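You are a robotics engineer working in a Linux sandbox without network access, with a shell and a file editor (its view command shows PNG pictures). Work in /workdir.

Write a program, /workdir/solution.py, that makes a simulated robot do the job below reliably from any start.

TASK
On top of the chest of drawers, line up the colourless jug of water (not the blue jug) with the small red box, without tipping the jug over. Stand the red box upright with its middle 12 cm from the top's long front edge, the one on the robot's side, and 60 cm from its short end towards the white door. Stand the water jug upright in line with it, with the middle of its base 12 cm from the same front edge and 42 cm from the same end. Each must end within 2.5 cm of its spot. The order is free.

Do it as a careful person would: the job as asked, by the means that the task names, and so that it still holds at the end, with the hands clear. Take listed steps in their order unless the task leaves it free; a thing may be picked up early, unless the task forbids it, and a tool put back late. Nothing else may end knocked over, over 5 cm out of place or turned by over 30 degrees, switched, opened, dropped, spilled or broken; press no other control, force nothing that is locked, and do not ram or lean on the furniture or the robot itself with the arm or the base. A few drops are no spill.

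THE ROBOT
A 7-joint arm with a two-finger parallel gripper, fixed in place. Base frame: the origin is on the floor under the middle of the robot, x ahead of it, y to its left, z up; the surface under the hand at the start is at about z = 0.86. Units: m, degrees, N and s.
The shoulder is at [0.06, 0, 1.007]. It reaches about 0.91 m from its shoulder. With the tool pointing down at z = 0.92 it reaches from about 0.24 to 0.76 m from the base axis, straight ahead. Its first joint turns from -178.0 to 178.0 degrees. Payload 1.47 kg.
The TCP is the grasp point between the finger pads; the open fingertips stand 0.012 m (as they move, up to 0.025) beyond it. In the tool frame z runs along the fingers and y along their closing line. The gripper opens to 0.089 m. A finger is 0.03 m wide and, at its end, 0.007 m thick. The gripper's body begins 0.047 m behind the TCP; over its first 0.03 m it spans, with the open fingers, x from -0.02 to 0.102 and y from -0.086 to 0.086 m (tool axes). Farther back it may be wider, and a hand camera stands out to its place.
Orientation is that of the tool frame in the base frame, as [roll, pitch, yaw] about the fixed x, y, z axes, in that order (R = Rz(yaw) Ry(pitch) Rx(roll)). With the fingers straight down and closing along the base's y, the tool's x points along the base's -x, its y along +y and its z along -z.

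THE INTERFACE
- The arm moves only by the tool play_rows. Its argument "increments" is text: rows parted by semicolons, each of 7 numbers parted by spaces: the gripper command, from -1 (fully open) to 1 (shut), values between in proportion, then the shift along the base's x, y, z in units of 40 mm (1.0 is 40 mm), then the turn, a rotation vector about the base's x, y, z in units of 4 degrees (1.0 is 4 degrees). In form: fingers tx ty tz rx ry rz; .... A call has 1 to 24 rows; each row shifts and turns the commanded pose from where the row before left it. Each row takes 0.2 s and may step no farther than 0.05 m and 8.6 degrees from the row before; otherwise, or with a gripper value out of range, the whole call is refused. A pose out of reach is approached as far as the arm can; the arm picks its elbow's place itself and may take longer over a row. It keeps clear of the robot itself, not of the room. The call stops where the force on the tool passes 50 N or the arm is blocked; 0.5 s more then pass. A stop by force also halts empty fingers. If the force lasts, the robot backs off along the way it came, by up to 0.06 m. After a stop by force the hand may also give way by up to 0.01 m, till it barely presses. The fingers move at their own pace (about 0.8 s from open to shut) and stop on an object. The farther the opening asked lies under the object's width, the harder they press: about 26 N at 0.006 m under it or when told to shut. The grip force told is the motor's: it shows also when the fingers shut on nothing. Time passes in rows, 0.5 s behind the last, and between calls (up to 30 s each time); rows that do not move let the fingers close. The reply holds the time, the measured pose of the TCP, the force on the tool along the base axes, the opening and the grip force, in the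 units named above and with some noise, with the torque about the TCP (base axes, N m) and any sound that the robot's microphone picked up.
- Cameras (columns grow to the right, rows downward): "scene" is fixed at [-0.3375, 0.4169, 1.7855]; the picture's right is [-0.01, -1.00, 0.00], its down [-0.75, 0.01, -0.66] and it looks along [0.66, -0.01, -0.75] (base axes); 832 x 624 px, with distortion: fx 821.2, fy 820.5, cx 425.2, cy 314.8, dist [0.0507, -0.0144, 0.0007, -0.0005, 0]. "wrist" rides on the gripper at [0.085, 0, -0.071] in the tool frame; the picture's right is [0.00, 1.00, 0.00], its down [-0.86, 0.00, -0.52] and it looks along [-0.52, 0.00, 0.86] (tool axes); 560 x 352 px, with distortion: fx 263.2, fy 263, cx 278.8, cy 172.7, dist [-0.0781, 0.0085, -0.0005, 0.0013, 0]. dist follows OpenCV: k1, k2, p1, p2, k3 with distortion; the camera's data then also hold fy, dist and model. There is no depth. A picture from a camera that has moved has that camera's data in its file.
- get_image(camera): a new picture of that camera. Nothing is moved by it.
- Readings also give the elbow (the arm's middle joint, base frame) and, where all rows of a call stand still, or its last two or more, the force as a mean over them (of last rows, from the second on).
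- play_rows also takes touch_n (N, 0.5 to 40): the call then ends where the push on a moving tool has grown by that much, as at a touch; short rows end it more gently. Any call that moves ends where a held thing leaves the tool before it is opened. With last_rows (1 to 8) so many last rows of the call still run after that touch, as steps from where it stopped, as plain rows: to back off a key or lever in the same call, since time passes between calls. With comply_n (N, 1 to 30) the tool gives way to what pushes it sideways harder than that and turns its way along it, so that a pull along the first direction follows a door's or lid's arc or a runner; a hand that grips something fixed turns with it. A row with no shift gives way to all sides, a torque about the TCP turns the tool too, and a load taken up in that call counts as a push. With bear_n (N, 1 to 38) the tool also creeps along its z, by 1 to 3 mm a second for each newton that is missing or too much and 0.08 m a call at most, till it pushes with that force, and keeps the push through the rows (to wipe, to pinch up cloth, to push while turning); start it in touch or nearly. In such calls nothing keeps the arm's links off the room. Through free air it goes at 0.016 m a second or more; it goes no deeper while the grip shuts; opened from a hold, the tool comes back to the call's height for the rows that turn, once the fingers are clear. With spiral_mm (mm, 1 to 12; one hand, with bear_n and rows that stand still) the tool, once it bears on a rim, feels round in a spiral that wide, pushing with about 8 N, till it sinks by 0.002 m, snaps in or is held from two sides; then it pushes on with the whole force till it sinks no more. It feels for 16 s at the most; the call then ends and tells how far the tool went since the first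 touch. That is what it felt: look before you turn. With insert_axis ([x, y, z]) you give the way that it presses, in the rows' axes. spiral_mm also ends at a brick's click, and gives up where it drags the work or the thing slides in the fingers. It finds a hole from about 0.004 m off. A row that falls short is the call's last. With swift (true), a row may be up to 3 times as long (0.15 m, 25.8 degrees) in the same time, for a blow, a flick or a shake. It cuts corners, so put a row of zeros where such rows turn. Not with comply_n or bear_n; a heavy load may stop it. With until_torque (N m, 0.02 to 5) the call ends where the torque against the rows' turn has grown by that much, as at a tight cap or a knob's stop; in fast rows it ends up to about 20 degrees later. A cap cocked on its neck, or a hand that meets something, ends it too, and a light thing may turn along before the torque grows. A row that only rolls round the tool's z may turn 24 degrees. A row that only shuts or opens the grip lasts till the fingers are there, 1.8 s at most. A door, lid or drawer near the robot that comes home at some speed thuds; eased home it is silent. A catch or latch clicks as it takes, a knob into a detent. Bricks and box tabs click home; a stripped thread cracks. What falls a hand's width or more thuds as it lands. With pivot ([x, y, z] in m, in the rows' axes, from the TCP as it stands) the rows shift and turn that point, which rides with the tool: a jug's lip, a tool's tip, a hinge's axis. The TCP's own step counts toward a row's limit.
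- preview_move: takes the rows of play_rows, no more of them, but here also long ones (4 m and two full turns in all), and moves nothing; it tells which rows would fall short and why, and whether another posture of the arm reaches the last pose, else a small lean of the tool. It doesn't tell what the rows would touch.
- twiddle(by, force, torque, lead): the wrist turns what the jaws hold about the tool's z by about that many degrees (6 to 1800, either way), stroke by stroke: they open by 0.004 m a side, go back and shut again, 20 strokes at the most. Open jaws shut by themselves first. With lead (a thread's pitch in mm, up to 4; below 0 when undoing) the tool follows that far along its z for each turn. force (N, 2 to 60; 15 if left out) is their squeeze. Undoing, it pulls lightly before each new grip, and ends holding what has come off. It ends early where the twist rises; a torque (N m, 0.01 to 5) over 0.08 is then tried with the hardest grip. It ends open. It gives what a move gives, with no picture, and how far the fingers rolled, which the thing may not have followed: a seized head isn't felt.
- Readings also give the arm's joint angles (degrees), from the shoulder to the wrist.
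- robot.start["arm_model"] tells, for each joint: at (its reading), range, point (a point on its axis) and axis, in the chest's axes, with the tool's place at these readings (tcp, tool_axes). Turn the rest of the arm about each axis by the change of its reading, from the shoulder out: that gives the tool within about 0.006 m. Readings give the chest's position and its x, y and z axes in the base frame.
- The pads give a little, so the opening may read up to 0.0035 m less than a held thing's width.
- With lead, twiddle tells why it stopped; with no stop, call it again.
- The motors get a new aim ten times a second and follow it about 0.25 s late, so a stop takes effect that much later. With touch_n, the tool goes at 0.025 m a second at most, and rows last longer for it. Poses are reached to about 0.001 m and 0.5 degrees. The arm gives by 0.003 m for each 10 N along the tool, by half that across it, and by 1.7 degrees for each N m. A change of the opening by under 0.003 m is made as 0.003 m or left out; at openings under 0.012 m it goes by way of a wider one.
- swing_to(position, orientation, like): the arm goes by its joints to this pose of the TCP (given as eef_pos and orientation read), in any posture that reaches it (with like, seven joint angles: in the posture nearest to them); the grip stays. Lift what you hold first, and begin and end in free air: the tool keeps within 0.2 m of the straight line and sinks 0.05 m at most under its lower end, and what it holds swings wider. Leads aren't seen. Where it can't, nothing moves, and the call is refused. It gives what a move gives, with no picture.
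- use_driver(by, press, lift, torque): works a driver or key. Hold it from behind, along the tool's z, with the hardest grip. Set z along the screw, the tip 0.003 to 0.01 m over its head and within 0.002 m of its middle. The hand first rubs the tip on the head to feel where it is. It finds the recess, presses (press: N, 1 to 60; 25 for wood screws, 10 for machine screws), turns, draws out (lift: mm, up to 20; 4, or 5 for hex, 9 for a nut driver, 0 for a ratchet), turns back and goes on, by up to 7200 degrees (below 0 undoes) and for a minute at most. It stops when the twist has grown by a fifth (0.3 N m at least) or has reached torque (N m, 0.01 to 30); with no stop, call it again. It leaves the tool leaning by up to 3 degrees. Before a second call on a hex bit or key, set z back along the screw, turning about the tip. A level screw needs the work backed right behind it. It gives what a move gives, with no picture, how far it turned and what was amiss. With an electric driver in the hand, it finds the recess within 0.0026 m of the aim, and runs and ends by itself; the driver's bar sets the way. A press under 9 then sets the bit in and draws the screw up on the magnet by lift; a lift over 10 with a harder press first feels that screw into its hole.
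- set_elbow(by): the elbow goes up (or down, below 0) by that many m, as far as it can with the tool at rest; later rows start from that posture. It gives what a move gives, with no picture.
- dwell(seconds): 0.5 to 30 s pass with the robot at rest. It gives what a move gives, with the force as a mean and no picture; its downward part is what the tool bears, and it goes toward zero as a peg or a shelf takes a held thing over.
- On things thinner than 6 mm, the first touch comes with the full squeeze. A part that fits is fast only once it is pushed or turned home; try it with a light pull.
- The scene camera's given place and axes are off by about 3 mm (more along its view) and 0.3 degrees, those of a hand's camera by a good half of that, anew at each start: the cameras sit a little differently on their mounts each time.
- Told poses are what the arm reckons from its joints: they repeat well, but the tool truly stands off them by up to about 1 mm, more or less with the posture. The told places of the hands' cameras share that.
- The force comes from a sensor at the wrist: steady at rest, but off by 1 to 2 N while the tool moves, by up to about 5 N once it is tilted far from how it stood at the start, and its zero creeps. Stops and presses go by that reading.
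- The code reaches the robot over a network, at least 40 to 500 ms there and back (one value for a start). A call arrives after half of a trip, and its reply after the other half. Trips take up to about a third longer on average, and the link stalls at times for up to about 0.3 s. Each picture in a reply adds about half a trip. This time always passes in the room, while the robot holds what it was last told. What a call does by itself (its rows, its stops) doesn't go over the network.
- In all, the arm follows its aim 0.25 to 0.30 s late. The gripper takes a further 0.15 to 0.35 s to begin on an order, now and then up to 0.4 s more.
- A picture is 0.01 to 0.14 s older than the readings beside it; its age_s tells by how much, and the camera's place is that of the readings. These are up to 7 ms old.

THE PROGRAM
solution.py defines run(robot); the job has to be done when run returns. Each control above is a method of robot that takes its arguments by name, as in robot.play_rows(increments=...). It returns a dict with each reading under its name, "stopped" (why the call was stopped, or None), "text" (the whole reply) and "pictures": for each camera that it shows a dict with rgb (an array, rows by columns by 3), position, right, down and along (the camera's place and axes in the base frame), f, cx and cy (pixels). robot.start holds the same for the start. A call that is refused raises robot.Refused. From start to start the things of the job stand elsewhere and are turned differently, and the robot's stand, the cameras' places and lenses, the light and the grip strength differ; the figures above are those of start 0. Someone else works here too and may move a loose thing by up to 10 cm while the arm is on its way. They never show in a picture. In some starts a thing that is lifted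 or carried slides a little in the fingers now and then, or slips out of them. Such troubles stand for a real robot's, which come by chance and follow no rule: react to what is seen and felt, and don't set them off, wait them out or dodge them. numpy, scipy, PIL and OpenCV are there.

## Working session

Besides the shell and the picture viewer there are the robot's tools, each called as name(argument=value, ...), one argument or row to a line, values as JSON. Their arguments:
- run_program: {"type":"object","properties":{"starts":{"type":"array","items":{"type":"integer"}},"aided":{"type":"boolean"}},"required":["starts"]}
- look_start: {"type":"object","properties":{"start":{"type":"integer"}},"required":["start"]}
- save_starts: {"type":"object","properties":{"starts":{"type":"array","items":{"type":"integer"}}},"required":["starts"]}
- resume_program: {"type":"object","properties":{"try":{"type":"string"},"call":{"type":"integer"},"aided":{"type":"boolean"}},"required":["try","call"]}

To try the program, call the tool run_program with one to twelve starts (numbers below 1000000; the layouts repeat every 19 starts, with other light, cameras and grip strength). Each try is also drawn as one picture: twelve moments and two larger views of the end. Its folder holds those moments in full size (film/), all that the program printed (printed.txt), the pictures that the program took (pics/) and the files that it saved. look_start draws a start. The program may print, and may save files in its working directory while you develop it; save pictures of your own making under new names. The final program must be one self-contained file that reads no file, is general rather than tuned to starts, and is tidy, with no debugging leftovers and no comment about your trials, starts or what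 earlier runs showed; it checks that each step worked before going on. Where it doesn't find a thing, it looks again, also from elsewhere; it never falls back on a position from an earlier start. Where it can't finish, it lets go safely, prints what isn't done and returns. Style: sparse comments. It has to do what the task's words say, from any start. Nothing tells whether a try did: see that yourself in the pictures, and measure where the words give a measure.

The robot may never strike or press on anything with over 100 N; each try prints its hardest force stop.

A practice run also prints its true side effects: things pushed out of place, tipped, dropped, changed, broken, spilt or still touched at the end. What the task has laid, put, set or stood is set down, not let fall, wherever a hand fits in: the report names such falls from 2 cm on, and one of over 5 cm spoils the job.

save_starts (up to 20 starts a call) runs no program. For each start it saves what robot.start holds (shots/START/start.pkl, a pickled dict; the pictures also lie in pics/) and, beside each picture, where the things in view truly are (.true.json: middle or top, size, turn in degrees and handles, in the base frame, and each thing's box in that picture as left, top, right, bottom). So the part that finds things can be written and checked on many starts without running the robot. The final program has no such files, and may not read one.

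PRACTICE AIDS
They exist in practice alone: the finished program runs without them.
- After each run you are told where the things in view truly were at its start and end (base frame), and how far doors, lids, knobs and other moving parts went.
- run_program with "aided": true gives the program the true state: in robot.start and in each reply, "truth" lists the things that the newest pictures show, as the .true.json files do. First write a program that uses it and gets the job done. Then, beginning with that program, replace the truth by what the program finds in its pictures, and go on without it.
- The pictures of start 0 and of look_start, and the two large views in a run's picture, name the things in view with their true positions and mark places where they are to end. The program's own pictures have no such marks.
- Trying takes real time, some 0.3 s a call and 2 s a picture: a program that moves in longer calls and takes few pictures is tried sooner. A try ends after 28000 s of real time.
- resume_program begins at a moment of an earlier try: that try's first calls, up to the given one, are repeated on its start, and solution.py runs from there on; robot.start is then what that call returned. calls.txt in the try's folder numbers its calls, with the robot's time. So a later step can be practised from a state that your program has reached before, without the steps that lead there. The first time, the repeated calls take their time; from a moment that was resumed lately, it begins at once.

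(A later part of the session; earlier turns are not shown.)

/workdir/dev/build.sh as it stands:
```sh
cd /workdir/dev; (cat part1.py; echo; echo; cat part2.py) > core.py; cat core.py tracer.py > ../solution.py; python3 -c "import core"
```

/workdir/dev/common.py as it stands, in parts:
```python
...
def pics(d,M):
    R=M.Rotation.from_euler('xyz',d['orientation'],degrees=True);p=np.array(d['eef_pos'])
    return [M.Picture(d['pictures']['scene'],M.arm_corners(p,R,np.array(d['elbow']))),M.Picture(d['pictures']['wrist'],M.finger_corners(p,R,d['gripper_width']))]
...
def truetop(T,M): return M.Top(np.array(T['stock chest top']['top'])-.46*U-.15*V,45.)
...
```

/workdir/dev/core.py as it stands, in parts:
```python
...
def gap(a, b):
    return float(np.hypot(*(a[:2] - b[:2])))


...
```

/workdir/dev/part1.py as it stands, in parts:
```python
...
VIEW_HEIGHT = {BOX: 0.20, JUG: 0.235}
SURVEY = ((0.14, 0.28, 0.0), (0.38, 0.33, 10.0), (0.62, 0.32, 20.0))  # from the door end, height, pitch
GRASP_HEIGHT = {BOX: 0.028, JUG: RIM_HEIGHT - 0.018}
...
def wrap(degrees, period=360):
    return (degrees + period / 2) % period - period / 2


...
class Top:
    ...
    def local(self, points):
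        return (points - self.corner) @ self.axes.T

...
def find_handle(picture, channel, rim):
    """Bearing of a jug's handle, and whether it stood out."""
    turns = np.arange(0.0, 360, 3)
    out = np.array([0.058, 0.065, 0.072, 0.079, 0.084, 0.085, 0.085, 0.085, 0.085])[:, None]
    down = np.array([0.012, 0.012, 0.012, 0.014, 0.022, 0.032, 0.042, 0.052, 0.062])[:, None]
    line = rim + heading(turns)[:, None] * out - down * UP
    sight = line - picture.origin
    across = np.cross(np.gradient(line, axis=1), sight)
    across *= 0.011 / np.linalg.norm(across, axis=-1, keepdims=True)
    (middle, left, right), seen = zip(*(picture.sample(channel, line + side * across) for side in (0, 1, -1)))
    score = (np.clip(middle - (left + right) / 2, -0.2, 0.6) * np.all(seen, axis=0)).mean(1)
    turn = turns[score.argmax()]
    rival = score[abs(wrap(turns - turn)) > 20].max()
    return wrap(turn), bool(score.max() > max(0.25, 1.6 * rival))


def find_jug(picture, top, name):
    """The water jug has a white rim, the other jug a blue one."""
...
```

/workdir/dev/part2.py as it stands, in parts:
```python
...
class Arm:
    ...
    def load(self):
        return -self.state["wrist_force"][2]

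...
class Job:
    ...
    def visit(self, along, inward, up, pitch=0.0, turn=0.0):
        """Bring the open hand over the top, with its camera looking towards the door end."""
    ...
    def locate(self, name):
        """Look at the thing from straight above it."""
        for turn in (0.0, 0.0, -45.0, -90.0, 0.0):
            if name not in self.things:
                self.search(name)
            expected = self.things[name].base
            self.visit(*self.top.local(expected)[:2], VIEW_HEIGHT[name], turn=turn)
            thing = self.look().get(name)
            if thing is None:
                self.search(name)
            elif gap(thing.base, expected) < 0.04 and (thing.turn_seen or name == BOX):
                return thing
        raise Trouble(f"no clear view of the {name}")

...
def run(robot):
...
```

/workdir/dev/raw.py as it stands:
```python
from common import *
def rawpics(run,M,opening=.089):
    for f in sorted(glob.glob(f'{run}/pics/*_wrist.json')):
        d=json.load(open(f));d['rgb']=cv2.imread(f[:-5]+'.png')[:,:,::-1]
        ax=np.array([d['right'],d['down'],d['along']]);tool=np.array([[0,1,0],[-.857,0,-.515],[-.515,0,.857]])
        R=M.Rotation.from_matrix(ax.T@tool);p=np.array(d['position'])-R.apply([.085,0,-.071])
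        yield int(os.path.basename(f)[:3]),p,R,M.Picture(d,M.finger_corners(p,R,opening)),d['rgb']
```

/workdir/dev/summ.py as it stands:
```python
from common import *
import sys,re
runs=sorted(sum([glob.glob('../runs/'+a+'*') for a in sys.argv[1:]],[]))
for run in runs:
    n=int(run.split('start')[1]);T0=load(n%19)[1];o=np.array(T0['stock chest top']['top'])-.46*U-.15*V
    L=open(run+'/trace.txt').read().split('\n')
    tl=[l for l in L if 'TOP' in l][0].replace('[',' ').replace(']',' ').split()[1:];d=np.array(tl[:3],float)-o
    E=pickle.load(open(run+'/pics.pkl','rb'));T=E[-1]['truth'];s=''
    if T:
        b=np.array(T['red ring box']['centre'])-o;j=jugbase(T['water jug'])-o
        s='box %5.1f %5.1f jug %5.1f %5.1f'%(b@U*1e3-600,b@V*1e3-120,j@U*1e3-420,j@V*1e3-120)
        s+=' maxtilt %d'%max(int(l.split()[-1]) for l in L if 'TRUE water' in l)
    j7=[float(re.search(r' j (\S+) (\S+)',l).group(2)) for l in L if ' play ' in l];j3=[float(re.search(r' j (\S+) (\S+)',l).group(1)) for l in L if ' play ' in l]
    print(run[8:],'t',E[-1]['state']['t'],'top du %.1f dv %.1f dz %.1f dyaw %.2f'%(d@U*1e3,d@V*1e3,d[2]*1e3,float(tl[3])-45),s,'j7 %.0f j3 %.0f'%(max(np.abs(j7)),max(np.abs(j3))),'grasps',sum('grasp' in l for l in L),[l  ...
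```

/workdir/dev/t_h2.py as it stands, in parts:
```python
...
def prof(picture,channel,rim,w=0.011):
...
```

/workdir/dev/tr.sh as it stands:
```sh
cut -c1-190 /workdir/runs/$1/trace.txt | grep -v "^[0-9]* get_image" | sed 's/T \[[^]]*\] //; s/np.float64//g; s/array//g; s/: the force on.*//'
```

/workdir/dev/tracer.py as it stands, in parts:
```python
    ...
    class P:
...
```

```bash
cd /workdir/dev; cp core.py old_core.py; python3 - <<'E'
p=open('part1.py').read()
p=p.replace('''    score = (np.clip(middle - (left + right) / 2, -0.2, 0.6) * np.all(seen, axis=0)).mean(1)
''','''    score = (np.clip(middle - np.maximum(left, right), -0.1, 0.3) * np.all(seen, axis=0)).mean(1)
''')
p=p.replace('max(0.25, 1.6 * rival)','max(0.13, 1.8 * rival)')
p=p.replace('''SURVEY = (''','''VIEWS = ((0, 0), (0, 0), (0.1, 0), (0, -45), (0, -90), (0, 0))  # shift towards the door end, turn
SURVEY = (''')
open('part1.py','w').write(p)
p=open('part2.py').read()
p=p.replace('''        """Look at the thing from straight above it."""
        for turn in (0.0, 0.0, -45.0, -90.0, 0.0):''','''        """Look at the thing from above, in several ways if need be."""
        for shift, turn in VIEWS:''')
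p=p.replace('''            self.visit(*self.top.local(expected)[:2], VIEW_HEIGHT[name], turn=turn)
''','''            along, inward, _ = self.top.local(expected)
            self.visit(along - shift, inward, VIEW_HEIGHT[name], turn=turn)
''')
open('part2.py','w').write(p)
E
sh build.sh; cp good_v2.py ../solution.py; cat > t_h4.py <<'E'
from raw import *
import core as M,old_core as O
from multiprocessing import Pool
def ev(pic,top,tag):
    out=[]
    for name,true in ((M.JUG,-55),(M.BLUE,-45)):
        for k,m in enumerate((O,M)):
            j=m.find_jug(pic,top,name)
            if j is not None: out.append((name,k,j.turn_seen,abs(M.wrap(j.turn-true)),tag))
    return out
def one(run):
    out=[]
    if isinstance(run,int):
        d,T=load(run);top=truetop(T,M)
        for p,c in zip(pics(d,M),('scene','wrist')): out+=ev(p,top,(c,run))
        return out
    _,T=load(int(run.split('start')[1])%19);top=truetop(T,M)
    for n,p,R,pic,rgb in rawpics(run,M):
        if p[2]>1.03: out+=ev(pic,top,('wrist',run[8:],n))
    return out
if __name__=='__main__':
    runs=[r for r in sorted(glob.glob('../runs/0*')) if r[8:11] in ('009','010','011','012','017','018','020','021')]
    with Pool(8) as P: D=sum(P.map(one,runs+ids),[])
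    for name in (M.JUG,M.BLUE):
      for cam in ('scene','wrist'):
        for k in (0,1):
            E=[d for d in D if d[0]==name and d[1]==k and d[4][0]==cam]
            print(name,cam,'new' if k else 'old',len(E),'seen',sum(d[2] for d in E),'wrong',[(d[3],d[4][1:]) for d in E if d[2] and d[3]>13])
E
python3 t_h4.py
```

```text
water jug scene old 93 seen 75 wrong [(np.float64(169.0), (124,))]
water jug scene new 93 seen 77 wrong []
water jug wrist old 496 seen 336 wrong [(np.float64(16.0), ('011_start153', 129))]
water jug wrist new 496 seen 354 wrong [(np.float64(16.0), ('011_start153', 129))]
blue jug scene old 86 seen 78 wrong [(np.float64(129.0), (157,))]
blue jug scene new 86 seen 64 wrong [(np.float64(129.0), (157,))]
blue jug wrist old 220 seen 152 wrong []
blue jug wrist new 220 seen 115 wrong []
```

```bash
cd /workdir/dev; cat > t_h5.py <<'E'
from raw import *
import core as M,old_core as O
from t_h2 import prof
from multiprocessing import Pool
turns=np.arange(0.,360,3)
def one(run):
    out=[]
    _,T=load(int(run.split('start')[1])%19);top=truetop(T,M)
    for n,p,R,pic,rgb in rawpics(run,M):
        if p[2]<1.03: continue
        j=M.find_jug(pic,top,M.BLUE)
        if j is None: continue
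        (m,l,r),seen=prof(pic,0.7*pic.blue-1.2*pic.red,j.base+M.RIM_HEIGHT*M.UP)
        s=(np.clip(m-np.maximum(l,r),-.1,.3)*seen).mean(1);t=turns[s.argmax()];rv=s[abs(M.wrap(turns-t))>20].max()
        out.append((n,int(M.wrap(t)),round(float(s.max()),2),round(float(s.max()/max(rv,1e-3)),1),O.find_jug(pic,top,M.BLUE).turn_seen,j.turn_seen))
    return run,out
if __name__=='__main__':
    runs=[r for r in sorted(glob.glob('../runs/0*')) if r[8:11] in ('009','010','011','012','017','018','020','021')]
    with Pool(8) as P: D=P.map(one,runs)
    for run,o in D:
        if not any(x[5] for x in o): print(run[8:],o[:5])
    A=np.array([x for _,o in D for x in o],float);ok=abs(A[:,1]+45)<13
    print(A[~ok][:,1:4]);print(np.percentile(A[ok&(A[:,5]==0)][:,2:4],[5,25,50,75,95],axis=0))
E
python3 t_h5.py
```

```text
009_start8 [(2, -48, 0.1, 1.5, False, False), (5, -48, 0.12, 13.4, True, False), (33, -24, 0.07, 1.3, False, False), (68, -45, 0.1, 3.8, False, False)]
010_start11 [(2, 129, 0.07, 2.4, False, False)]
010_start13 [(2, -45, 0.15, 1.8, True, False), (30, 60, 0.07, 1.3, False, False)]
011_start172 [(5, -45, 0.11, 1.8, True, False), (8, -48, 0.12, 7.3, True, False), (41, 45, 0.11, 1.6, False, False)]
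012_start101 [(2, -48, 0.07, 1.3, False, False), (5, -42, 0.14, 1.7, True, False), (45, -48, 0.1, 4.4, False, False), (71, -48, 0.1, 4.6, False, False)]
012_start106 [(0, -48, 0.17, 1.8, True, False), (2, 126, 0.1, 3.5, False, False)]
012_start108 [(2, -45, 0.11, 1.4, True, False), (37, 60, 0.06, 1.1, False, False)]
017_start5004 [(2, -48, 0.07, 1.2, False, False), (5, -42, 0.14, 1.3, True, False)]
017_start5006 [(2, -48, 0.11, 1.6, True, False)]
017_start5008 [(2, 129, 0.1, 3.3, False, False)]
017_start5009 [(2, -48, 0.17, 1.7, True, False), (32, 42, 0.09, 3.0, False, False)]
020_start172 [(5, -45, 0.11, 1.8, True, False), (8, -48, 0.12, 7.3, True, False), (50, 45, 0.11, 1.6, False, False)]
021_start5010 [(2, -48, 0.17, 1.7, True, False), (37, 60, 0.08, 1.4, False, False)]
021_start5013 [(2, -45, 0.11, 1.7, True, False)]
021_start5015 [(2, -45, 0.12, 3.6, True, False), (6, -48, 0.12, 16.3, True, False)]
021_start5017 [(2, -48, 0.07, 1.9, False, False), (5, -42, 0.14, 1.7, True, False), (34, 45, 0.1, 1.7, False, False)]
[[ 45.     0.1    2.2 ]
 [129.     0.06   3.  ]
 [126.     0.06   2.3 ]
 [-21.     0.07   1.1 ]
 [ 45.     0.06   1.7 ]
 [-24.     0.07   1.3 ]
 [129.     0.07   2.4 ]
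 [ 42.     0.09   2.5 ]
 [ 60.     0.07   1.3 ]
 [126.     0.1    4.2 ]
 [129.     0.09   2.2 ]
 [ 45.     0.11   1.9 ]
 [ 42.     0.12   2.5 ]
 [129.     0.08   2.  ]
 [ 45.     0.11   1.6 ]
 [ 45.     0.07   1.4 ]
 [108.     0.07   1.8 ]
 [126.     0.1    3.5 ]
 [ 42.     0.09   3.1 ]
 [ 60.     0.06   1.1 ]
 [126.     0.06   1.9 ]
 [ 45.     0.06   1.2 ]
 [177.     0.06   1.5 ]
 [105.     0.08   1.3 ]
 [129.     0.1    3.3 ]
 [ 42.     0.09   3.  ]
 [ 45.     0.07   1.2 ]
 [ 45.     0.09   2.  ]
 [129.     0.09   1.3 ]
 [ 45.     0.11   1.6 ]
 [123.     0.06   2.3 ]
 [-21.     0.07   1.  ]
 [ 60.     0.08   1.4 ]
 [129.     0.07   2.9 ]
 [129.     0.09   2.2 ]
 [ 45.     0.1    1.7 ]
 [129.     0.08   4.1 ]
 [111.     0.08   2.5 ]
 [126.     0.08   2.7 ]
 [ 45.     0.05   1.7 ]]
[[0.07  1.075]
 [0.1   1.5  ]
 [0.11  1.75 ]
 [0.12  2.2  ]
 [0.17  7.3  ]]
```

```bash
cd /workdir/dev; cat > t_h6.py <<'E'
from raw import *
import core as M
from t_h2 import prof
from multiprocessing import Pool
turns=np.arange(0.,360,3)
def ev(pic,top,tag,p):
    out=[]
    for name,true in ((M.JUG,-55),(M.BLUE,-45)):
        j=M.find_jug(pic,top,name)
        if j is None: continue
        ch=pic.red if name==M.JUG else 0.7*pic.blue-1.2*pic.red
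        out.append(dict(name=name,true=true,tag=tag,above=p is not None and M.gap(p[0],j.base)<.02 and p[0][2]>1.08 and abs(p[1]-135)<3,prof={w:prof(pic,ch,j.base+M.RIM_HEIGHT*M.UP,w) for w in (.011,.014)}))
    return out
def one(run):
    out=[]
    if isinstance(run,int):
        d,T=load(run);top=truetop(T,M)
        for p,c in zip(pics(d,M),('scene','wrist')): out+=ev(p,top,(c,run),None)
        return out
    _,T=load(int(run.split('start')[1])%19);top=truetop(T,M)
    for n,p,R,pic,rgb in rawpics(run,M):
        if p[2]>1.03 and not('5016' in run and n>45) and not('153' in run and n>100): out+=ev(pic,top,('wrist',run[8:],n),(p,R.as_euler('xyz',degrees=True)[2]))
    return out
if __name__=='__main__':
    if not os.path.exists('h6.pkl'):
        runs=[r for r in sorted(glob.glob('../runs/0*')) if r[8:11] in ('009','010','011','012','017','018','020','021')]
        with Pool(8) as P: pickle.dump(sum(P.map(one,runs+ids),[]),open('h6.pkl','wb'))
    D=pickle.load(open('h6.pkl','rb'))
    for w in (.011,.014):
     for mix,lo,hi,th,ra in ((0,-.2,.6,.25,1.6),(1,-.1,.3,.13,1.8),(1,-.1,.6,.15,1.6),(1,-.1,.6,.17,1.6),(1,-.1,1.,.18,1.6),(1,0,.6,.17,1.6),(1,0,.45,.16,1.6),(.5,-.1,.6,.19,1.6)):
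      s_=''
      for name in (M.JUG,M.BLUE):
        R=[]
        for d in D:
            if d['name']!=name: continue
            (m,l,r),seen=d['prof'][w];s=(np.clip(m-mix*np.maximum(l,r)-(1-mix)*(l+r)/2,lo,hi)*seen).mean(1);t=turns[s.argmax()];rv=s[abs(M.wrap(turns-t))>20].max()
            R.append((abs(M.wrap(t-d['true']))<14,s.max(),s.max()/max(rv,1e-3),d['above']))
        R=np.array(R,float);ok=R[:,0]>0;sn=(R[:,1]>th)&(R[:,2]>ra);ab=R[:,3]>0
        s_+=' | %s %d/%d wrong %d'%(name,(sn&ok).sum(),len(R),(sn&~ok).sum())
        if name==M.JUG: s_+=' above min %.2f %.1f'%(R[ab,1].min()/th,R[ab,2].min())
      print(w,mix,lo,hi,th,ra,s_)
E
python3 t_h6.py
```

```text
0.011 0 -0.2 0.6 0.25 1.6  | water jug 384/545 wrong 1 above min 0.97 2.1 | blue jug 205/282 wrong 1
0.011 1 -0.1 0.3 0.13 1.8  | water jug 405/545 wrong 0 above min 1.35 2.3 | blue jug 154/282 wrong 1
0.011 1 -0.1 0.6 0.15 1.6  | water jug 418/545 wrong 1 above min 1.18 3.5 | blue jug 222/282 wrong 10
0.011 1 -0.1 0.6 0.17 1.6  | water jug 397/545 wrong 1 above min 1.05 3.5 | blue jug 220/282 wrong 6
0.011 1 -0.1 1.0 0.18 1.6  | water jug 388/545 wrong 2 above min 0.99 3.5 | blue jug 233/282 wrong 3
0.011 1 0 0.6 0.17 1.6  | water jug 399/545 wrong 2 above min 1.07 2.2 | blue jug 220/282 wrong 10
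0.011 1 0 0.45 0.16 1.6  | water jug 420/545 wrong 1 above min 1.14 2.6 | blue jug 204/282 wrong 11
0.011 0.5 -0.1 0.6 0.19 1.6  | water jug 434/545 wrong 1 above min 1.21 2.7 | blue jug 218/282 wrong 2
0.014 0 -0.2 0.6 0.25 1.6  | water jug 386/545 wrong 2 above min 0.98 1.9 | blue jug 192/282 wrong 5
0.014 1 -0.1 0.3 0.13 1.8  | water jug 424/545 wrong 0 above min 1.24 2.1 | blue jug 156/282 wrong 3
0.014 1 -0.1 0.6 0.15 1.6  | water jug 436/545 wrong 1 above min 1.15 3.0 | blue jug 213/282 wrong 8
0.014 1 -0.1 0.6 0.17 1.6  | water jug 419/545 wrong 1 above min 1.01 3.0 | blue jug 213/282 wrong 7
0.014 1 -0.1 1.0 0.18 1.6  | water jug 406/545 wrong 1 above min 0.95 3.0 | blue jug 232/282 wrong 8
0.014 1 0 0.6 0.17 1.6  | water jug 420/545 wrong 2 above min 1.03 2.1 | blue jug 212/282 wrong 11
0.014 1 0 0.45 0.16 1.6  | water jug 434/545 wrong 2 above min 1.09 2.3 | blue jug 196/282 wrong 8
0.014 0.5 -0.1 0.6 0.19 1.6  | water jug 437/545 wrong 1 above min 1.15 2.4 | blue jug 209/282 wrong 7
```

```bash
cd /workdir/dev; python3 - <<'E'
p=open('part1.py').read()
p=p.replace('''    score = (np.clip(middle - np.maximum(left, right), -0.1, 0.3) * np.all(seen, axis=0)).mean(1)
''','''    beside = 0.75 * np.maximum(left, right) + 0.25 * np.minimum(left, right)
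    score = (np.clip(middle - beside, -0.1, 0.6) * np.all(seen, axis=0)).mean(1)
''')
p=p.replace('max(0.13, 1.8 * rival)','max(0.19, 1.6 * rival)')
open('part1.py','w').write(p)
E
sh build.sh; python3 t_h4.py; sed -i 's/^VIEWS = ((0, 0), (0, 0), (0.1, 0),/VIEWS = ((0.1, 0), (0, 0), (0, 0),/' ../solution.py; grep -n "^VIEWS" ../solution.py
```

```text
water jug scene old 93 seen 75 wrong [(np.float64(169.0), (124,))]
water jug scene new 93 seen 77 wrong [(np.float64(169.0), (124,))]
water jug wrist old 496 seen 336 wrong [(np.float64(16.0), ('011_start153', 129))]
water jug wrist new 496 seen 384 wrong [(np.float64(16.0), ('011_start153', 129))]
blue jug scene old 86 seen 78 wrong [(np.float64(129.0), (157,))]
blue jug scene new 86 seen 79 wrong [(np.float64(129.0), (157,))]
blue jug wrist old 220 seen 152 wrong []
blue jug wrist new 220 seen 165 wrong [(np.float64(90.0), ('021_start5017', 34))]
28:VIEWS = ((0.1, 0), (0, 0), (0, 0), (0, -45), (0, -90), (0, 0))  # shift towards the door end, turn
```

run_program(
  starts=[5016,5014],
  aided=true,
)

```text
start 5016: the program ran to its end; ended at 93 s after 58 calls; force stops 0; side effects: none; picture: runs/022_start5016/film.png
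truly, at the start (base frame, m): red ring box middle [0.132, 0.518, 0.873], turned 45.0 degrees; stock chest top top [0.297, 0.368, 0.86], turned 45.0 degrees; water jug middle [0.59, 0.087, 0.928], turned -55.0 degrees; signets drawer middle [0.295, 0.366, 0.78], slid to 0.0 (shut 0.0, open 0.26); red ring box lid middle [0.132, 0.518, 0.89], turned to -0.0 degrees (shut 0.0, open 100.0); wire drawer middle [0.502, 0.159, 0.78], slid to 0.0 (shut 0.0, open 0.26); jug of bath detergent middle [0.705, 0.2, 0.928], turned -45.0 degrees; stones drawer middle [0.295, 0.366, 0.683], slid to 0.0 (shut 0.0, open 0.26)
truly, at the end (base frame, m): red ring box middle [0.17, 0.446, 0.873], turned 45.0 degrees; stock chest top top [0.297, 0.368, 0.86], turned 45.0 degrees; water jug middle [0.315, 0.302, 0.928], turned -54.0 degrees; red ring box lid middle [0.17, 0.446, 0.89], turned to -0.0 degrees (shut 0.0, open 100.0); signets drawer middle [0.295, 0.366, 0.78], slid to 0.0 (shut 0.0, open 0.26); finished drawer middle [0.088, 0.573, 0.78], slid to 0.0 (shut 0.0, open 0.26)
truly, parts that move: signets drawer slides from 0 (shut) to 260 (open) mm: 0 at the start, 0 to 0 on the way, 0 at the end; red ring box lid turns from 0 (shut) to 100 (open) degrees: -0 at the start, -0 to -0 on the way, -0 at the end; wire drawer slides from 0 (shut) to 260 (open) mm: 0 at the start, 0 to 0 on the way, 0 at the end; stones drawer slides from 0 (shut) to 260 (open) mm: 0 at the start, 0 to 0 on the way, 0 at the end; finished drawer slides from 0 (shut) to 260 (open) mm: 0 at the start, 0 to 0 on the way, 0 at the end; sheet drawer slides from 0 (shut) to 260 (open) mm: 0 at the start, 0 to 0 on the way, 0 at the end; scrap drawer slides from 0 (shut) to 260 (open) mm: 0 at the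 start, 0 to 0 on the way, 0 at the end; orders drawer slides from 0 (shut) to 260 (open) mm: 0 at the start, 0 to 0 on the way, 0 at the end
Done: the red box stands 0.3 cm from its spot.
Done: the water jug stands 0.2 cm from its spot.

start 5014: the program ran to its end; ended at 112 s after 68 calls; force stops 0; side effects: none; picture: runs/022_start5014/film.png
truly, at the start (base frame, m): red ring box middle [0.096, 0.523, 0.873], turned 162.0 degrees; stock chest top top [0.297, 0.368, 0.86], turned 45.0 degrees; water jug middle [0.582, 0.09, 0.928], turned -55.0 degrees; wire drawer middle [0.502, 0.159, 0.78], slid to 0.0 (shut 0.0, open 0.26); jug of bath detergent middle [0.704, 0.201, 0.928], turned -45.0 degrees
truly, at the end (base frame, m): red ring box middle [0.172, 0.445, 0.873], turned 160.0 degrees; stock chest top top [0.297, 0.368, 0.86], turned 45.0 degrees; water jug middle [0.312, 0.301, 0.928], turned -56.0 degrees; red ring box lid middle [0.172, 0.445, 0.89], turned to 0.0 degrees (shut 0.0, open 100.0)
truly, parts that move: wire drawer slides from 0 (shut) to 260 (open) mm: 0 at the start, 0 to 0 on the way, 0 at the end; red ring box lid turns from 0 (shut) to 100 (open) degrees: -0 at the start, -0 to -0 on the way, 0 at the end
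Moving the red box: it is no longer where it was.
Done: the red box stands 0.1 cm from its spot.
Done: the water jug stands 0.1 cm from its spot.
```

```bash
cd /workdir/dev; cat > t_h7.py <<'E'
from raw import *
import core as M,sys
from t_h2 import prof
turns=np.arange(0.,360,3);ims=[]
for run in sorted(glob.glob('../runs/022*')):
    _,T=load(int(run.split('start')[1])%19);top=truetop(T,M)
    for n,p,R,pic,rgb in rawpics(run,M):
        j=M.find_jug(pic,top,M.JUG)
        if j is None or p[2]<1.03: continue
        (m,l,r),seen=prof(pic,pic.red,j.base+M.RIM_HEIGHT*M.UP)
        s=(np.clip(m-.75*np.maximum(l,r)-.25*np.minimum(l,r),-.1,.6)*seen).mean(1);t=turns[s.argmax()];rv=s[abs(M.wrap(turns-t))>20].max()
        print(run[8:],n,p.round(3),j.base,M.wrap(t),'%.2f %.1f'%(s.max(),s.max()/rv))
        if p[0]>.62: ims.append(rgb[:,:,::-1])
cv2.imwrite('z.png',np.hstack(ims[:2]))
E
python3 t_h7.py
```

```text
022_start5014 0 [0.381 0.092 1.143] [0.5683 0.1071 0.86  ] -60.0 0.13 1.0
022_start5014 2 [0.524 0.141 1.141] [0.5701 0.1071 0.86  ] -54.0 0.23 4.0
022_start5014 5 [0.353 0.311 1.192] [0.5689 0.1093 0.86  ] 144.0 0.12 1.0
022_start5014 53 [0.642 0.037 1.092] [0.5702 0.1057 0.86  ] -57.0 0.30 1.6
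022_start5014 58 [0.537 0.071 1.035] [0.5693 0.1063 0.86  ] -57.0 0.19 1.2
022_start5014 85 [0.202 0.417 1.158] [0.2999 0.3188 0.86  ] -57.0 0.26 7.1
022_start5016 2 [0.524 0.141 1.14 ] [0.5787 0.1042 0.86  ] -54.0 0.20 2.4
022_start5016 5 [0.353 0.311 1.191] [0.5784 0.1029 0.86  ] 147.0 0.11 3.2
022_start5016 37 [0.646 0.033 1.098] [0.5787 0.1043 0.86  ] 0.0 0.27 1.4
022_start5016 40 [0.572 0.105 1.098] [0.5782 0.1047 0.86  ] -57.0 0.25 3.3
022_start5016 45 [0.542 0.071 1.039] [0.5786 0.1058 0.86  ] -60.0 0.18 1.2
022_start5016 71 [0.201 0.419 1.162] [0.3026 0.3192 0.86  ] -54.0 0.31 7.4
```

View /workdir/dev/z.png

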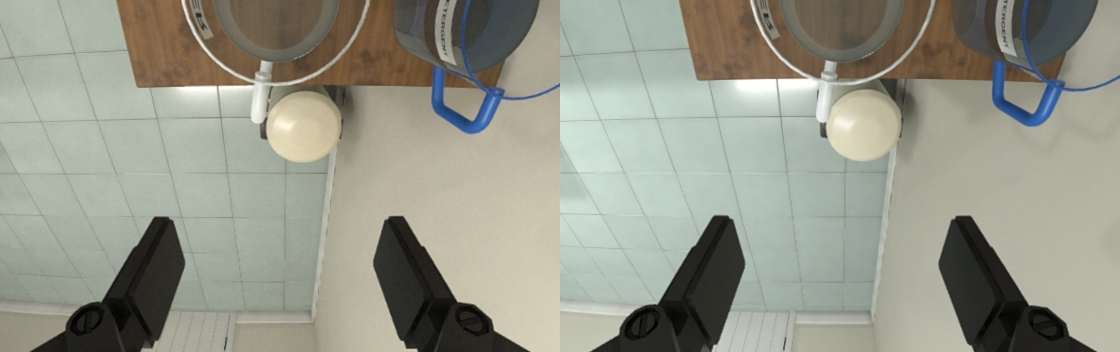

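```bash
cd /workdir/dev; sed -i 's/^VIEWS = .*/VIEWS = ((0, 0), (0, 0), (0, -45), (0.09, -180), (0, -90), (0, 0))  # shift towards the door end, turn/' part1.py; sh build.sh; sed -i 's/^VIEWS = ((0, 0), (0, 0),/VIEWS = ((0.09, -180), (0, 0), (0, 0),/' ../solution.py; grep -n "^VIEWS" ../solution.py
```

```text
28:VIEWS = ((0.09, -180), (0, 0), (0, 0), (0, -45), (0.09, -180), (0, -90), (0, 0))  # shift towards the door end, turn
```

run_program(
  starts=[5016,5010],
  aided=true,
)

```text
start 5016: the program ran to its end; ended at 103 s after 55 calls; force stops 0; side effects: none; picture: runs/023_start5016/film.png
truly, at the start (base frame, m): red ring box middle [0.132, 0.518, 0.873], turned 45.0 degrees; stock chest top top [0.297, 0.368, 0.86], turned 45.0 degrees; water jug middle [0.59, 0.087, 0.928], turned -55.0 degrees; signets drawer middle [0.295, 0.366, 0.78], slid to 0.0 (shut 0.0, open 0.26); red ring box lid middle [0.132, 0.518, 0.89], turned to -0.0 degrees (shut 0.0, open 100.0); wire drawer middle [0.502, 0.159, 0.78], slid to 0.0 (shut 0.0, open 0.26); jug of bath detergent middle [0.705, 0.2, 0.928], turned -45.0 degrees; stones drawer middle [0.295, 0.366, 0.683], slid to 0.0 (shut 0.0, open 0.26)
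truly, at the end (base frame, m): red ring box middle [0.17, 0.447, 0.873], turned 45.0 degrees; stock chest top top [0.297, 0.368, 0.86], turned 45.0 degrees; water jug middle [0.31, 0.305, 0.928], turned -59.0 degrees; red ring box lid middle [0.17, 0.447, 0.89], turned to -0.0 degrees (shut 0.0, open 100.0); signets drawer middle [0.295, 0.366, 0.78], slid to 0.0 (shut 0.0, open 0.26); finished drawer middle [0.088, 0.573, 0.78], slid to 0.0 (shut 0.0, open 0.26)
truly, parts that move: signets drawer slides from 0 (shut) to 260 (open) mm: 0 at the start, 0 to 0 on the way, 0 at the end; red ring box lid turns from 0 (shut) to 100 (open) degrees: -0 at the start, -0 to -0 on the way, -0 at the end; wire drawer slides from 0 (shut) to 260 (open) mm: 0 at the start, 0 to 0 on the way, 0 at the end; stones drawer slides from 0 (shut) to 260 (open) mm: 0 at the start, 0 to 0 on the way, 0 at the end; finished drawer slides from 0 (shut) to 260 (open) mm: 0 at the start, 0 to 0 on the way, 0 at the end; sheet drawer slides from 0 (shut) to 260 (open) mm: 0 at the start, 0 to 0 on the way, 0 at the end; scrap drawer slides from 0 (shut) to 260 (open) mm: 0 at the start, 0 to 0 on the way, 0 at the end; orders drawer slides from 0 (shut) to 260 (open) mm: 0 at the start, 0 to 0 on the way, 0 at the end
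Done: the red box stands 0.4 cm from its spot.
Done: the water jug stands 0.5 cm from its spot.

start 5010: the program ran to its end; ended at 152 s after 76 calls; force stops 0; side effects: none; picture: runs/023_start5010/film.png
truly, at the start (base frame, m): red ring box middle [0.151, 0.576, 0.873], turned 69.0 degrees; stock chest top top [0.332, 0.403, 0.86], turned 45.0 degrees; water jug middle [0.568, 0.167, 0.928], turned -55.0 degrees; wire drawer middle [0.538, 0.194, 0.78], slid to 0.0 (shut 0.0, open 0.26); jug of bath detergent middle [0.711, 0.264, 0.928], turned -45.0 degrees; signets drawer middle [0.331, 0.401, 0.78], slid to 0.0 (shut 0.0, open 0.26); tools drawer middle [0.538, 0.194, 0.683], slid to 0.0 (shut 0.0, open 0.26)
truly, at the end (base frame, m): red ring box middle [0.207, 0.484, 0.873], turned 69.0 degrees; stock chest top top [0.332, 0.403, 0.86], turned 45.0 degrees; water jug middle [0.349, 0.332, 0.928], turned -68.0 degrees; red ring box lid middle [0.207, 0.484, 0.89], turned to -0.0 degrees (shut 0.0, open 100.0)
truly, parts that move: wire drawer slides from 0 (shut) to 260 (open) mm: 0 at the start, 0 to 0 on the way, 0 at the end; signets drawer slides from 0 (shut) to 260 (open) mm: 0 at the start, 0 to 0 on the way, 0 at the end; tools drawer slides from 0 (shut) to 260 (open) mm: 0 at the start, 0 to 0 on the way, 0 at the end; red ring box lid turns from 0 (shut) to 100 (open) degrees: -0 at the start, -0 to -0 on the way, -0 at the end
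Moving the water jug: stopped in row 18: the force on the tool changed by as much as was asked; the commanded pose now lies on the row's line, as far along as the tool got.
Moving the water jug: stopped in row 16: the force on the tool changed by as much as was asked; the commanded pose now lies on the row's line, as far along as the tool got.
Done: the red box stands 0.4 cm from its spot.
Done: the water jug stands 0.4 cm from its spot.
```

```bash
cd /workdir/dev; sed -i 's/runs\/022/runs\/023/; s/if p\[0\]>.62/if p[0]>.6/' t_h7.py; python3 t_h7.py; python3 summ.py 023
```

```text
023_start5010 0 [0.364 0.152 1.09 ] [0.554  0.1826 0.86  ] 21.0 0.12 1.0
023_start5010 2 [0.558 0.176 1.14 ] [0.5557 0.1843 0.86  ] -57.0 0.32 6.2
023_start5010 5 [0.389 0.347 1.19 ] [0.5548 0.1836 0.86  ] 117.0 0.15 1.1
023_start5010 39 [0.617 0.122 1.097] [0.5579 0.1805 0.86  ] -54.0 0.52 5.3
023_start5010 44 [0.526 0.145 1.039] [0.5576 0.1806 0.86  ] -54.0 0.57 5.7
023_start5010 64 [0.237 0.454 1.161] [0.4991 0.2251 0.86  ] -63.0 0.14 2.3
023_start5010 68 [0.562 0.164 1.096] [0.5035 0.2225 0.86  ] -63.0 0.43 6.1
023_start5010 73 [0.471 0.187 1.04 ] [0.5032 0.2223 0.86  ] -66.0 0.51 5.3
023_start5010 96 [0.237 0.454 1.164] [0.34   0.3523 0.86  ] -69.0 0.19 2.9
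023_start5016 2 [0.523 0.141 1.14 ] [0.5782 0.1043 0.86  ] -54.0 0.21 2.5
023_start5016 5 [0.354 0.312 1.19 ] [0.5779 0.1029 0.86  ] 147.0 0.11 2.8
023_start5016 36 [0.64  0.041 1.097] [0.5782 0.1024 0.86  ] -54.0 0.52 5.8
023_start5016 41 [0.546 0.066 1.04 ] [0.579  0.1015 0.86  ] -54.0 0.57 4.0
023_start5016 69 [0.2   0.419 1.164] [0.2995 0.3233 0.86  ] -60.0 0.27 9.1
023_start5010 t 152.0 top du 4.8 dv -2.6 dz 1.8 dyaw -0.16 box   5.7  -1.1 jug  -2.4   0.2 maxtilt 0 j7 122 j3 41 grasps 3 ["Moving the water jug: stopped in row 18: the force on the tool changed by as much as was asked; the commanded pose now lies on the row's line, as far along as the tool got.", "Moving the water jug: stopped in row 16: the force on the tool changed by as much as was asked; the commanded pose now lies on the row's line, as far along as the tool got."]
023_start5016 t 103.0 top du 3.8 dv -3.2 dz 2.1 dyaw -0.06 box   5.7  -3.9 jug   7.1  -0.2 maxtilt 0 j7 118 j3 34 grasps 2 []
```

View /workdir/dev/z.png

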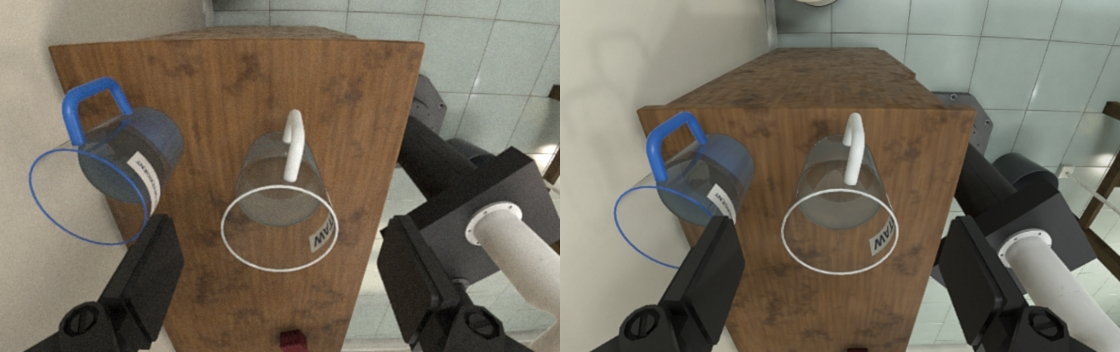

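```bash
cd /workdir/dev; sh tr.sh 023_start5010 | sed -n '/grasp water/,$p' | cut -c1-170 | head -90
```

```text
   grasp water jug Pose(position=([0.5249, 0.1453, 0.9788]), yaw=(-225.16367023952847), roll=-3.5, pitch=0.0)
32 play 63.8 [0.6169, 0.1221, 1.097] [-179.9, 0.2, -44.9] F [-0.3, 0.1, -0.1] w 0.0445 0.0 j -35.3 49.4  
33 play 65.6 [0.5239, 0.1452, 1.0617] [-176.6, 0.0, -45.1] F [0.0, -0.1, 0.2] w 0.0445 0.0 j -32.4 62.0  
34 play 67.0 [0.5258, 0.145, 1.0384] [-176.4, 0.1, -45.1] F [-0.2, 0.0, -0.1] w 0.0445 0.0 j -32.2 61.5  
   seen {'water jug': (([0.5578, 0.1794, 0.8618]), -54.0, True)}
   route 3
36 play 68.9 [0.5229, 0.1456, 1.0317] [-176.4, 0.0, -45.0] F [0.0, 0.1, 0.2] w 0.0445 0.0 j -32.0 61.8  
37 play 72.2 [0.5246, 0.145, 0.9789] [-176.4, 0.1, -45.5] F [-0.2, 0.1, 0.1] w 0.0445 0.1 j -31.6 61.0  
   inhand water jug [ 0.033   0.0352 -0.1182] exp [ 0.0332  0.0344 -0.1171] 0.57
39 play 74.8 [0.5244, 0.1454, 0.9789] [-176.4, 0.1, -45.4] F [0.1, 1.9, 0.0] w 0.0064 28.1 j -31.6 60.9  
      TRUE water jug [0.568, 0.163, 0.928] -60.0 0
   inhand water jug [ 0.035   0.0318 -0.1183] exp [ 0.033   0.0352 -0.1182] 0.48
41 play 77.1 [0.5241, 0.145, 0.9932] [-176.9, 0.1, -45.5] F [0.0, 0.1, -5.4] w 0.0064 27.7 j -31.4 61.5  
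      TRUE water jug [0.568, 0.162, 0.942] -60.0 0
   inhand water jug [ 0.0356  0.0331 -0.1193] exp [ 0.035   0.0318 -0.1183] 0.47
43 play 81.9 [0.4676, 0.1895, 0.9948] [-176.4, 0.0, -45.6] F [-0.2, 0.0, -5.3] w 0.0064 27.6 j -30.4 73.3 stopped in row 18
      TRUE water jug [0.511, 0.207, 0.941] -61.0 0
44 play 84.4 [0.4679, 0.1895, 0.982] [-176.3, 0.0, -45.6] F [-0.1, 0.1, -4.9] w 0.0064 28.0 j -30.4 73.0 stopped in row 9
      TRUE water jug [0.512, 0.207, 0.928] -61.0 0
45 play 86.4 [0.4679, 0.1897, 0.982] [-176.2, 0.0, -45.6] F [-0.1, 0.0, 0.1] w 0.0442 0.3 j -30.3 73.0  
46 play 88.6 [0.4679, 0.1894, 1.0622] [-176.2, 0.0, -45.6] F [0.1, -0.1, -0.2] w 0.0442 0.0 j -28.2 73.7  
47 play 90.8 [0.4679, 0.1894, 1.0619] [-176.2, 0.0, -45.6] F [0.1, 0.1, -0.3] w 0.0883 0.3 j -28.2 73.7  
48 play 94.6 [0.3521, 0.3224, 1.1111] [-178.0, -0.2, 44.8] F [0.1, -0.1, -0.3] w 0.0883 0.2 j -19.4 4.3  
49 play 98.3 [0.2366, 0.4546, 1.1614] [180.0, -0.3, 135.2] F [0.1, 0.0, -0.3] w 0.0883 0.0 j -8.1 -67.1  
   seen {'red box': (([0.2062, 0.487 , 0.8618]), -111.9, True), 'water jug': (([0.497 , 0.2271, 0.8618]), -63.0, False)}
51 play 102.6 [0.3992, 0.309, 1.1281] [-180.0, 0.0, 44.9] F [0.0, -0.2, 0.1] w 0.0883 0.2 j -17.5 -1.8  
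52 play 106.3 [0.5613, 0.1633, 1.0958] [-179.9, 0.4, -45.5] F [0.0, -0.2, -0.3] w 0.0883 0.0 j -36.0 58.3  
   seen {'red box': (([0.2141, 0.4793, 0.8617]), -114.9, True), 'water jug': (([0.5047, 0.2213, 0.8618]), -63.0, True), 'blue jug': (([0.6988, 0.2739, 0.8618]), -54.0, Tr
   grasp water jug Pose(position=([0.4704, 0.1872, 0.9788]), yaw=(-225.16367023952847), roll=-3.5, pitch=0.0)
54 play 108.9 [0.5613, 0.1637, 1.0959] [-179.8, 0.4, -45.4] F [0.0, 0.0, -0.2] w 0.0442 0.0 j -35.9 58.2  
55 play 110.7 [0.4706, 0.187, 1.0614] [-176.5, -0.3, -45.1] F [0.0, 0.0, -0.1] w 0.0442 0.1 j -29.1 72.9  
56 play 112.0 [0.4704, 0.1867, 1.0392] [-176.6, -0.2, -45.2] F [0.0, 0.0, 0.2] w 0.0442 0.0 j -29.0 72.8  
   seen {'water jug': (([0.5033, 0.2211, 0.8618]), -66.0, True)}
   route 3
58 play 113.9 [0.4684, 0.1874, 1.0308] [-176.6, 0.3, -45.2] F [0.0, 0.2, 0.0] w 0.0442 0.1 j -29.0 72.6  
59 play 117.3 [0.4698, 0.1874, 0.9785] [-176.6, 0.3, -45.2] F [0.0, -0.1, -0.1] w 0.0435 0.0 j -29.1 71.5  
   inhand water jug [ 0.0331  0.0344 -0.1177] exp [ 0.0335  0.0337 -0.1167] 0.6
61 play 119.9 [0.4701, 0.1874, 0.9787] [-176.5, 0.0, -45.2] F [0.9, 0.3, 0.1] w 0.0061 27.7 j -29.0 71.7  
      TRUE water jug [0.512, 0.205, 0.928] -64.0 0
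   inhand water jug [ 0.0345  0.0329 -0.1183] exp [ 0.0331  0.0344 -0.1177] 0.49
63 play 122.3 [0.4694, 0.1876, 0.9936] [-176.5, 0.0, -45.2] F [0.0, -0.1, -5.4] w 0.0061 27.4 j -28.5 72.2  
      TRUE water jug [0.511, 0.205, 0.942] -64.0 0
   inhand water jug [ 0.0341  0.0333 -0.1188] exp [ 0.0345  0.0329 -0.1183] 0.49
65 play 126.8 [0.4125, 0.2325, 0.9934] [-176.5, 0.0, -45.2] F [0.1, -0.1, -5.1] w 0.0061 27.2 j -21.4 82.5  
      TRUE water jug [0.455, 0.25, 0.942] -64.0 0
   inhand water jug [ 0.0348  0.0336 -0.1195] exp [ 0.0341  0.0333 -0.1188] 0.48
67 play 131.4 [0.3574, 0.2778, 0.9949] [-176.6, 0.0, -45.2] F [0.0, -0.1, -5.1] w 0.0061 27.4 j -16.4 92.5  
      TRUE water jug [0.399, 0.295, 0.943] -64.0 0
   inhand water jug [ 0.0346  0.0333 -0.1188] exp [ 0.0348  0.0336 -0.1195] 0.49
69 play 135.8 [0.3075, 0.3166, 0.995] [-176.5, 0.0, -45.2] F [-0.1, 0.0, -5.2] w 0.0058 27.7 j -10.0 100.4 stopped in row 16
      TRUE water jug [0.349, 0.332, 0.938] -68.0 0
70 play 138.2 [0.3076, 0.3165, 0.9845] [-176.5, 0.0, -45.2] F [-0.2, -0.2, -4.2] w 0.0058 27.5 j -9.8 100.4 stopped in row 8
      TRUE water jug [0.349, 0.332, 0.928] -68.0 0
71 play 140.1 [0.3076, 0.3165, 0.9845] [-176.5, 0.0, -45.2] F [-0.1, 0.2, 0.1] w 0.0442 0.1 j -9.8 100.4  
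72 play 142.3 [0.3075, 0.3159, 1.0617] [-176.5, 0.0, -45.2] F [0.0, 0.1, -0.1] w 0.0442 0.0 j -8.3 100.0  
73 play 144.5 [0.3075, 0.316, 1.0616] [-176.5, 0.0, -45.2] F [-0.1, 0.2, -0.1] w 0.089 0.1 j -8.3 100.0  
74 play 148.2 [0.2726, 0.385, 1.1127] [-178.1, 0.0, 44.8] F [0.2, -0.4, -0.4] w 0.089 0.0 j -10.1 16.3  
75 play 152.0 [0.237, 0.4547, 1.1633] [-179.9, -0.2, 134.8] F [-0.1, -0.1, 0.0] w 0.089 0.0 j -4.3 -66.4  
   seen {'red box': (([0.2062, 0.4871, 0.8618]), -111.3, True), 'water jug': (([0.3388, 0.3535, 0.8618]), -69.0, False)}
```

```bash
cd /workdir/dev; sed -i 's/^VIEWS = .*/VIEWS = ((0, 0), (0, 0), (0.09, -180), (0, -45), (0, -90), (0, 0))  # shift towards the door end, turn/' part1.py; sh build.sh; cp core.py ../solution.py; cp core.py good_v3.py; diff good_v2.py ../solution.py; awk 'length>120' ../solution.py
```

```text
27a28
> VIEWS = ((0, 0), (0, 0), (0.09, -180), (0, -45), (0, -90), (0, 0))  # shift towards the door end, turn
297c298,299
<     score = (np.clip(middle - (left + right) / 2, -0.2, 0.6) * np.all(seen, axis=0)).mean(1)
---
>     beside = 0.75 * np.maximum(left, right) + 0.25 * np.minimum(left, right)
>     score = (np.clip(middle - beside, -0.1, 0.6) * np.all(seen, axis=0)).mean(1)
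300c302
<     return wrap(turn), bool(score.max() > max(0.25, 1.6 * rival))
---
>     return wrap(turn), bool(score.max() > max(0.19, 1.6 * rival))
614,615c616,617
<         """Look at the thing from straight above it."""
<         for turn in (0.0, 0.0, -45.0, -90.0, 0.0):
---
>         """Look at the thing from above, in several ways if need be."""
>         for shift, turn in VIEWS:
619c621,622
<             self.visit(*self.top.local(expected)[:2], VIEW_HEIGHT[name], turn=turn)
---
>             along, inward, _ = self.top.local(expected)
>             self.visit(along - shift, inward, VIEW_HEIGHT[name], turn=turn)
```

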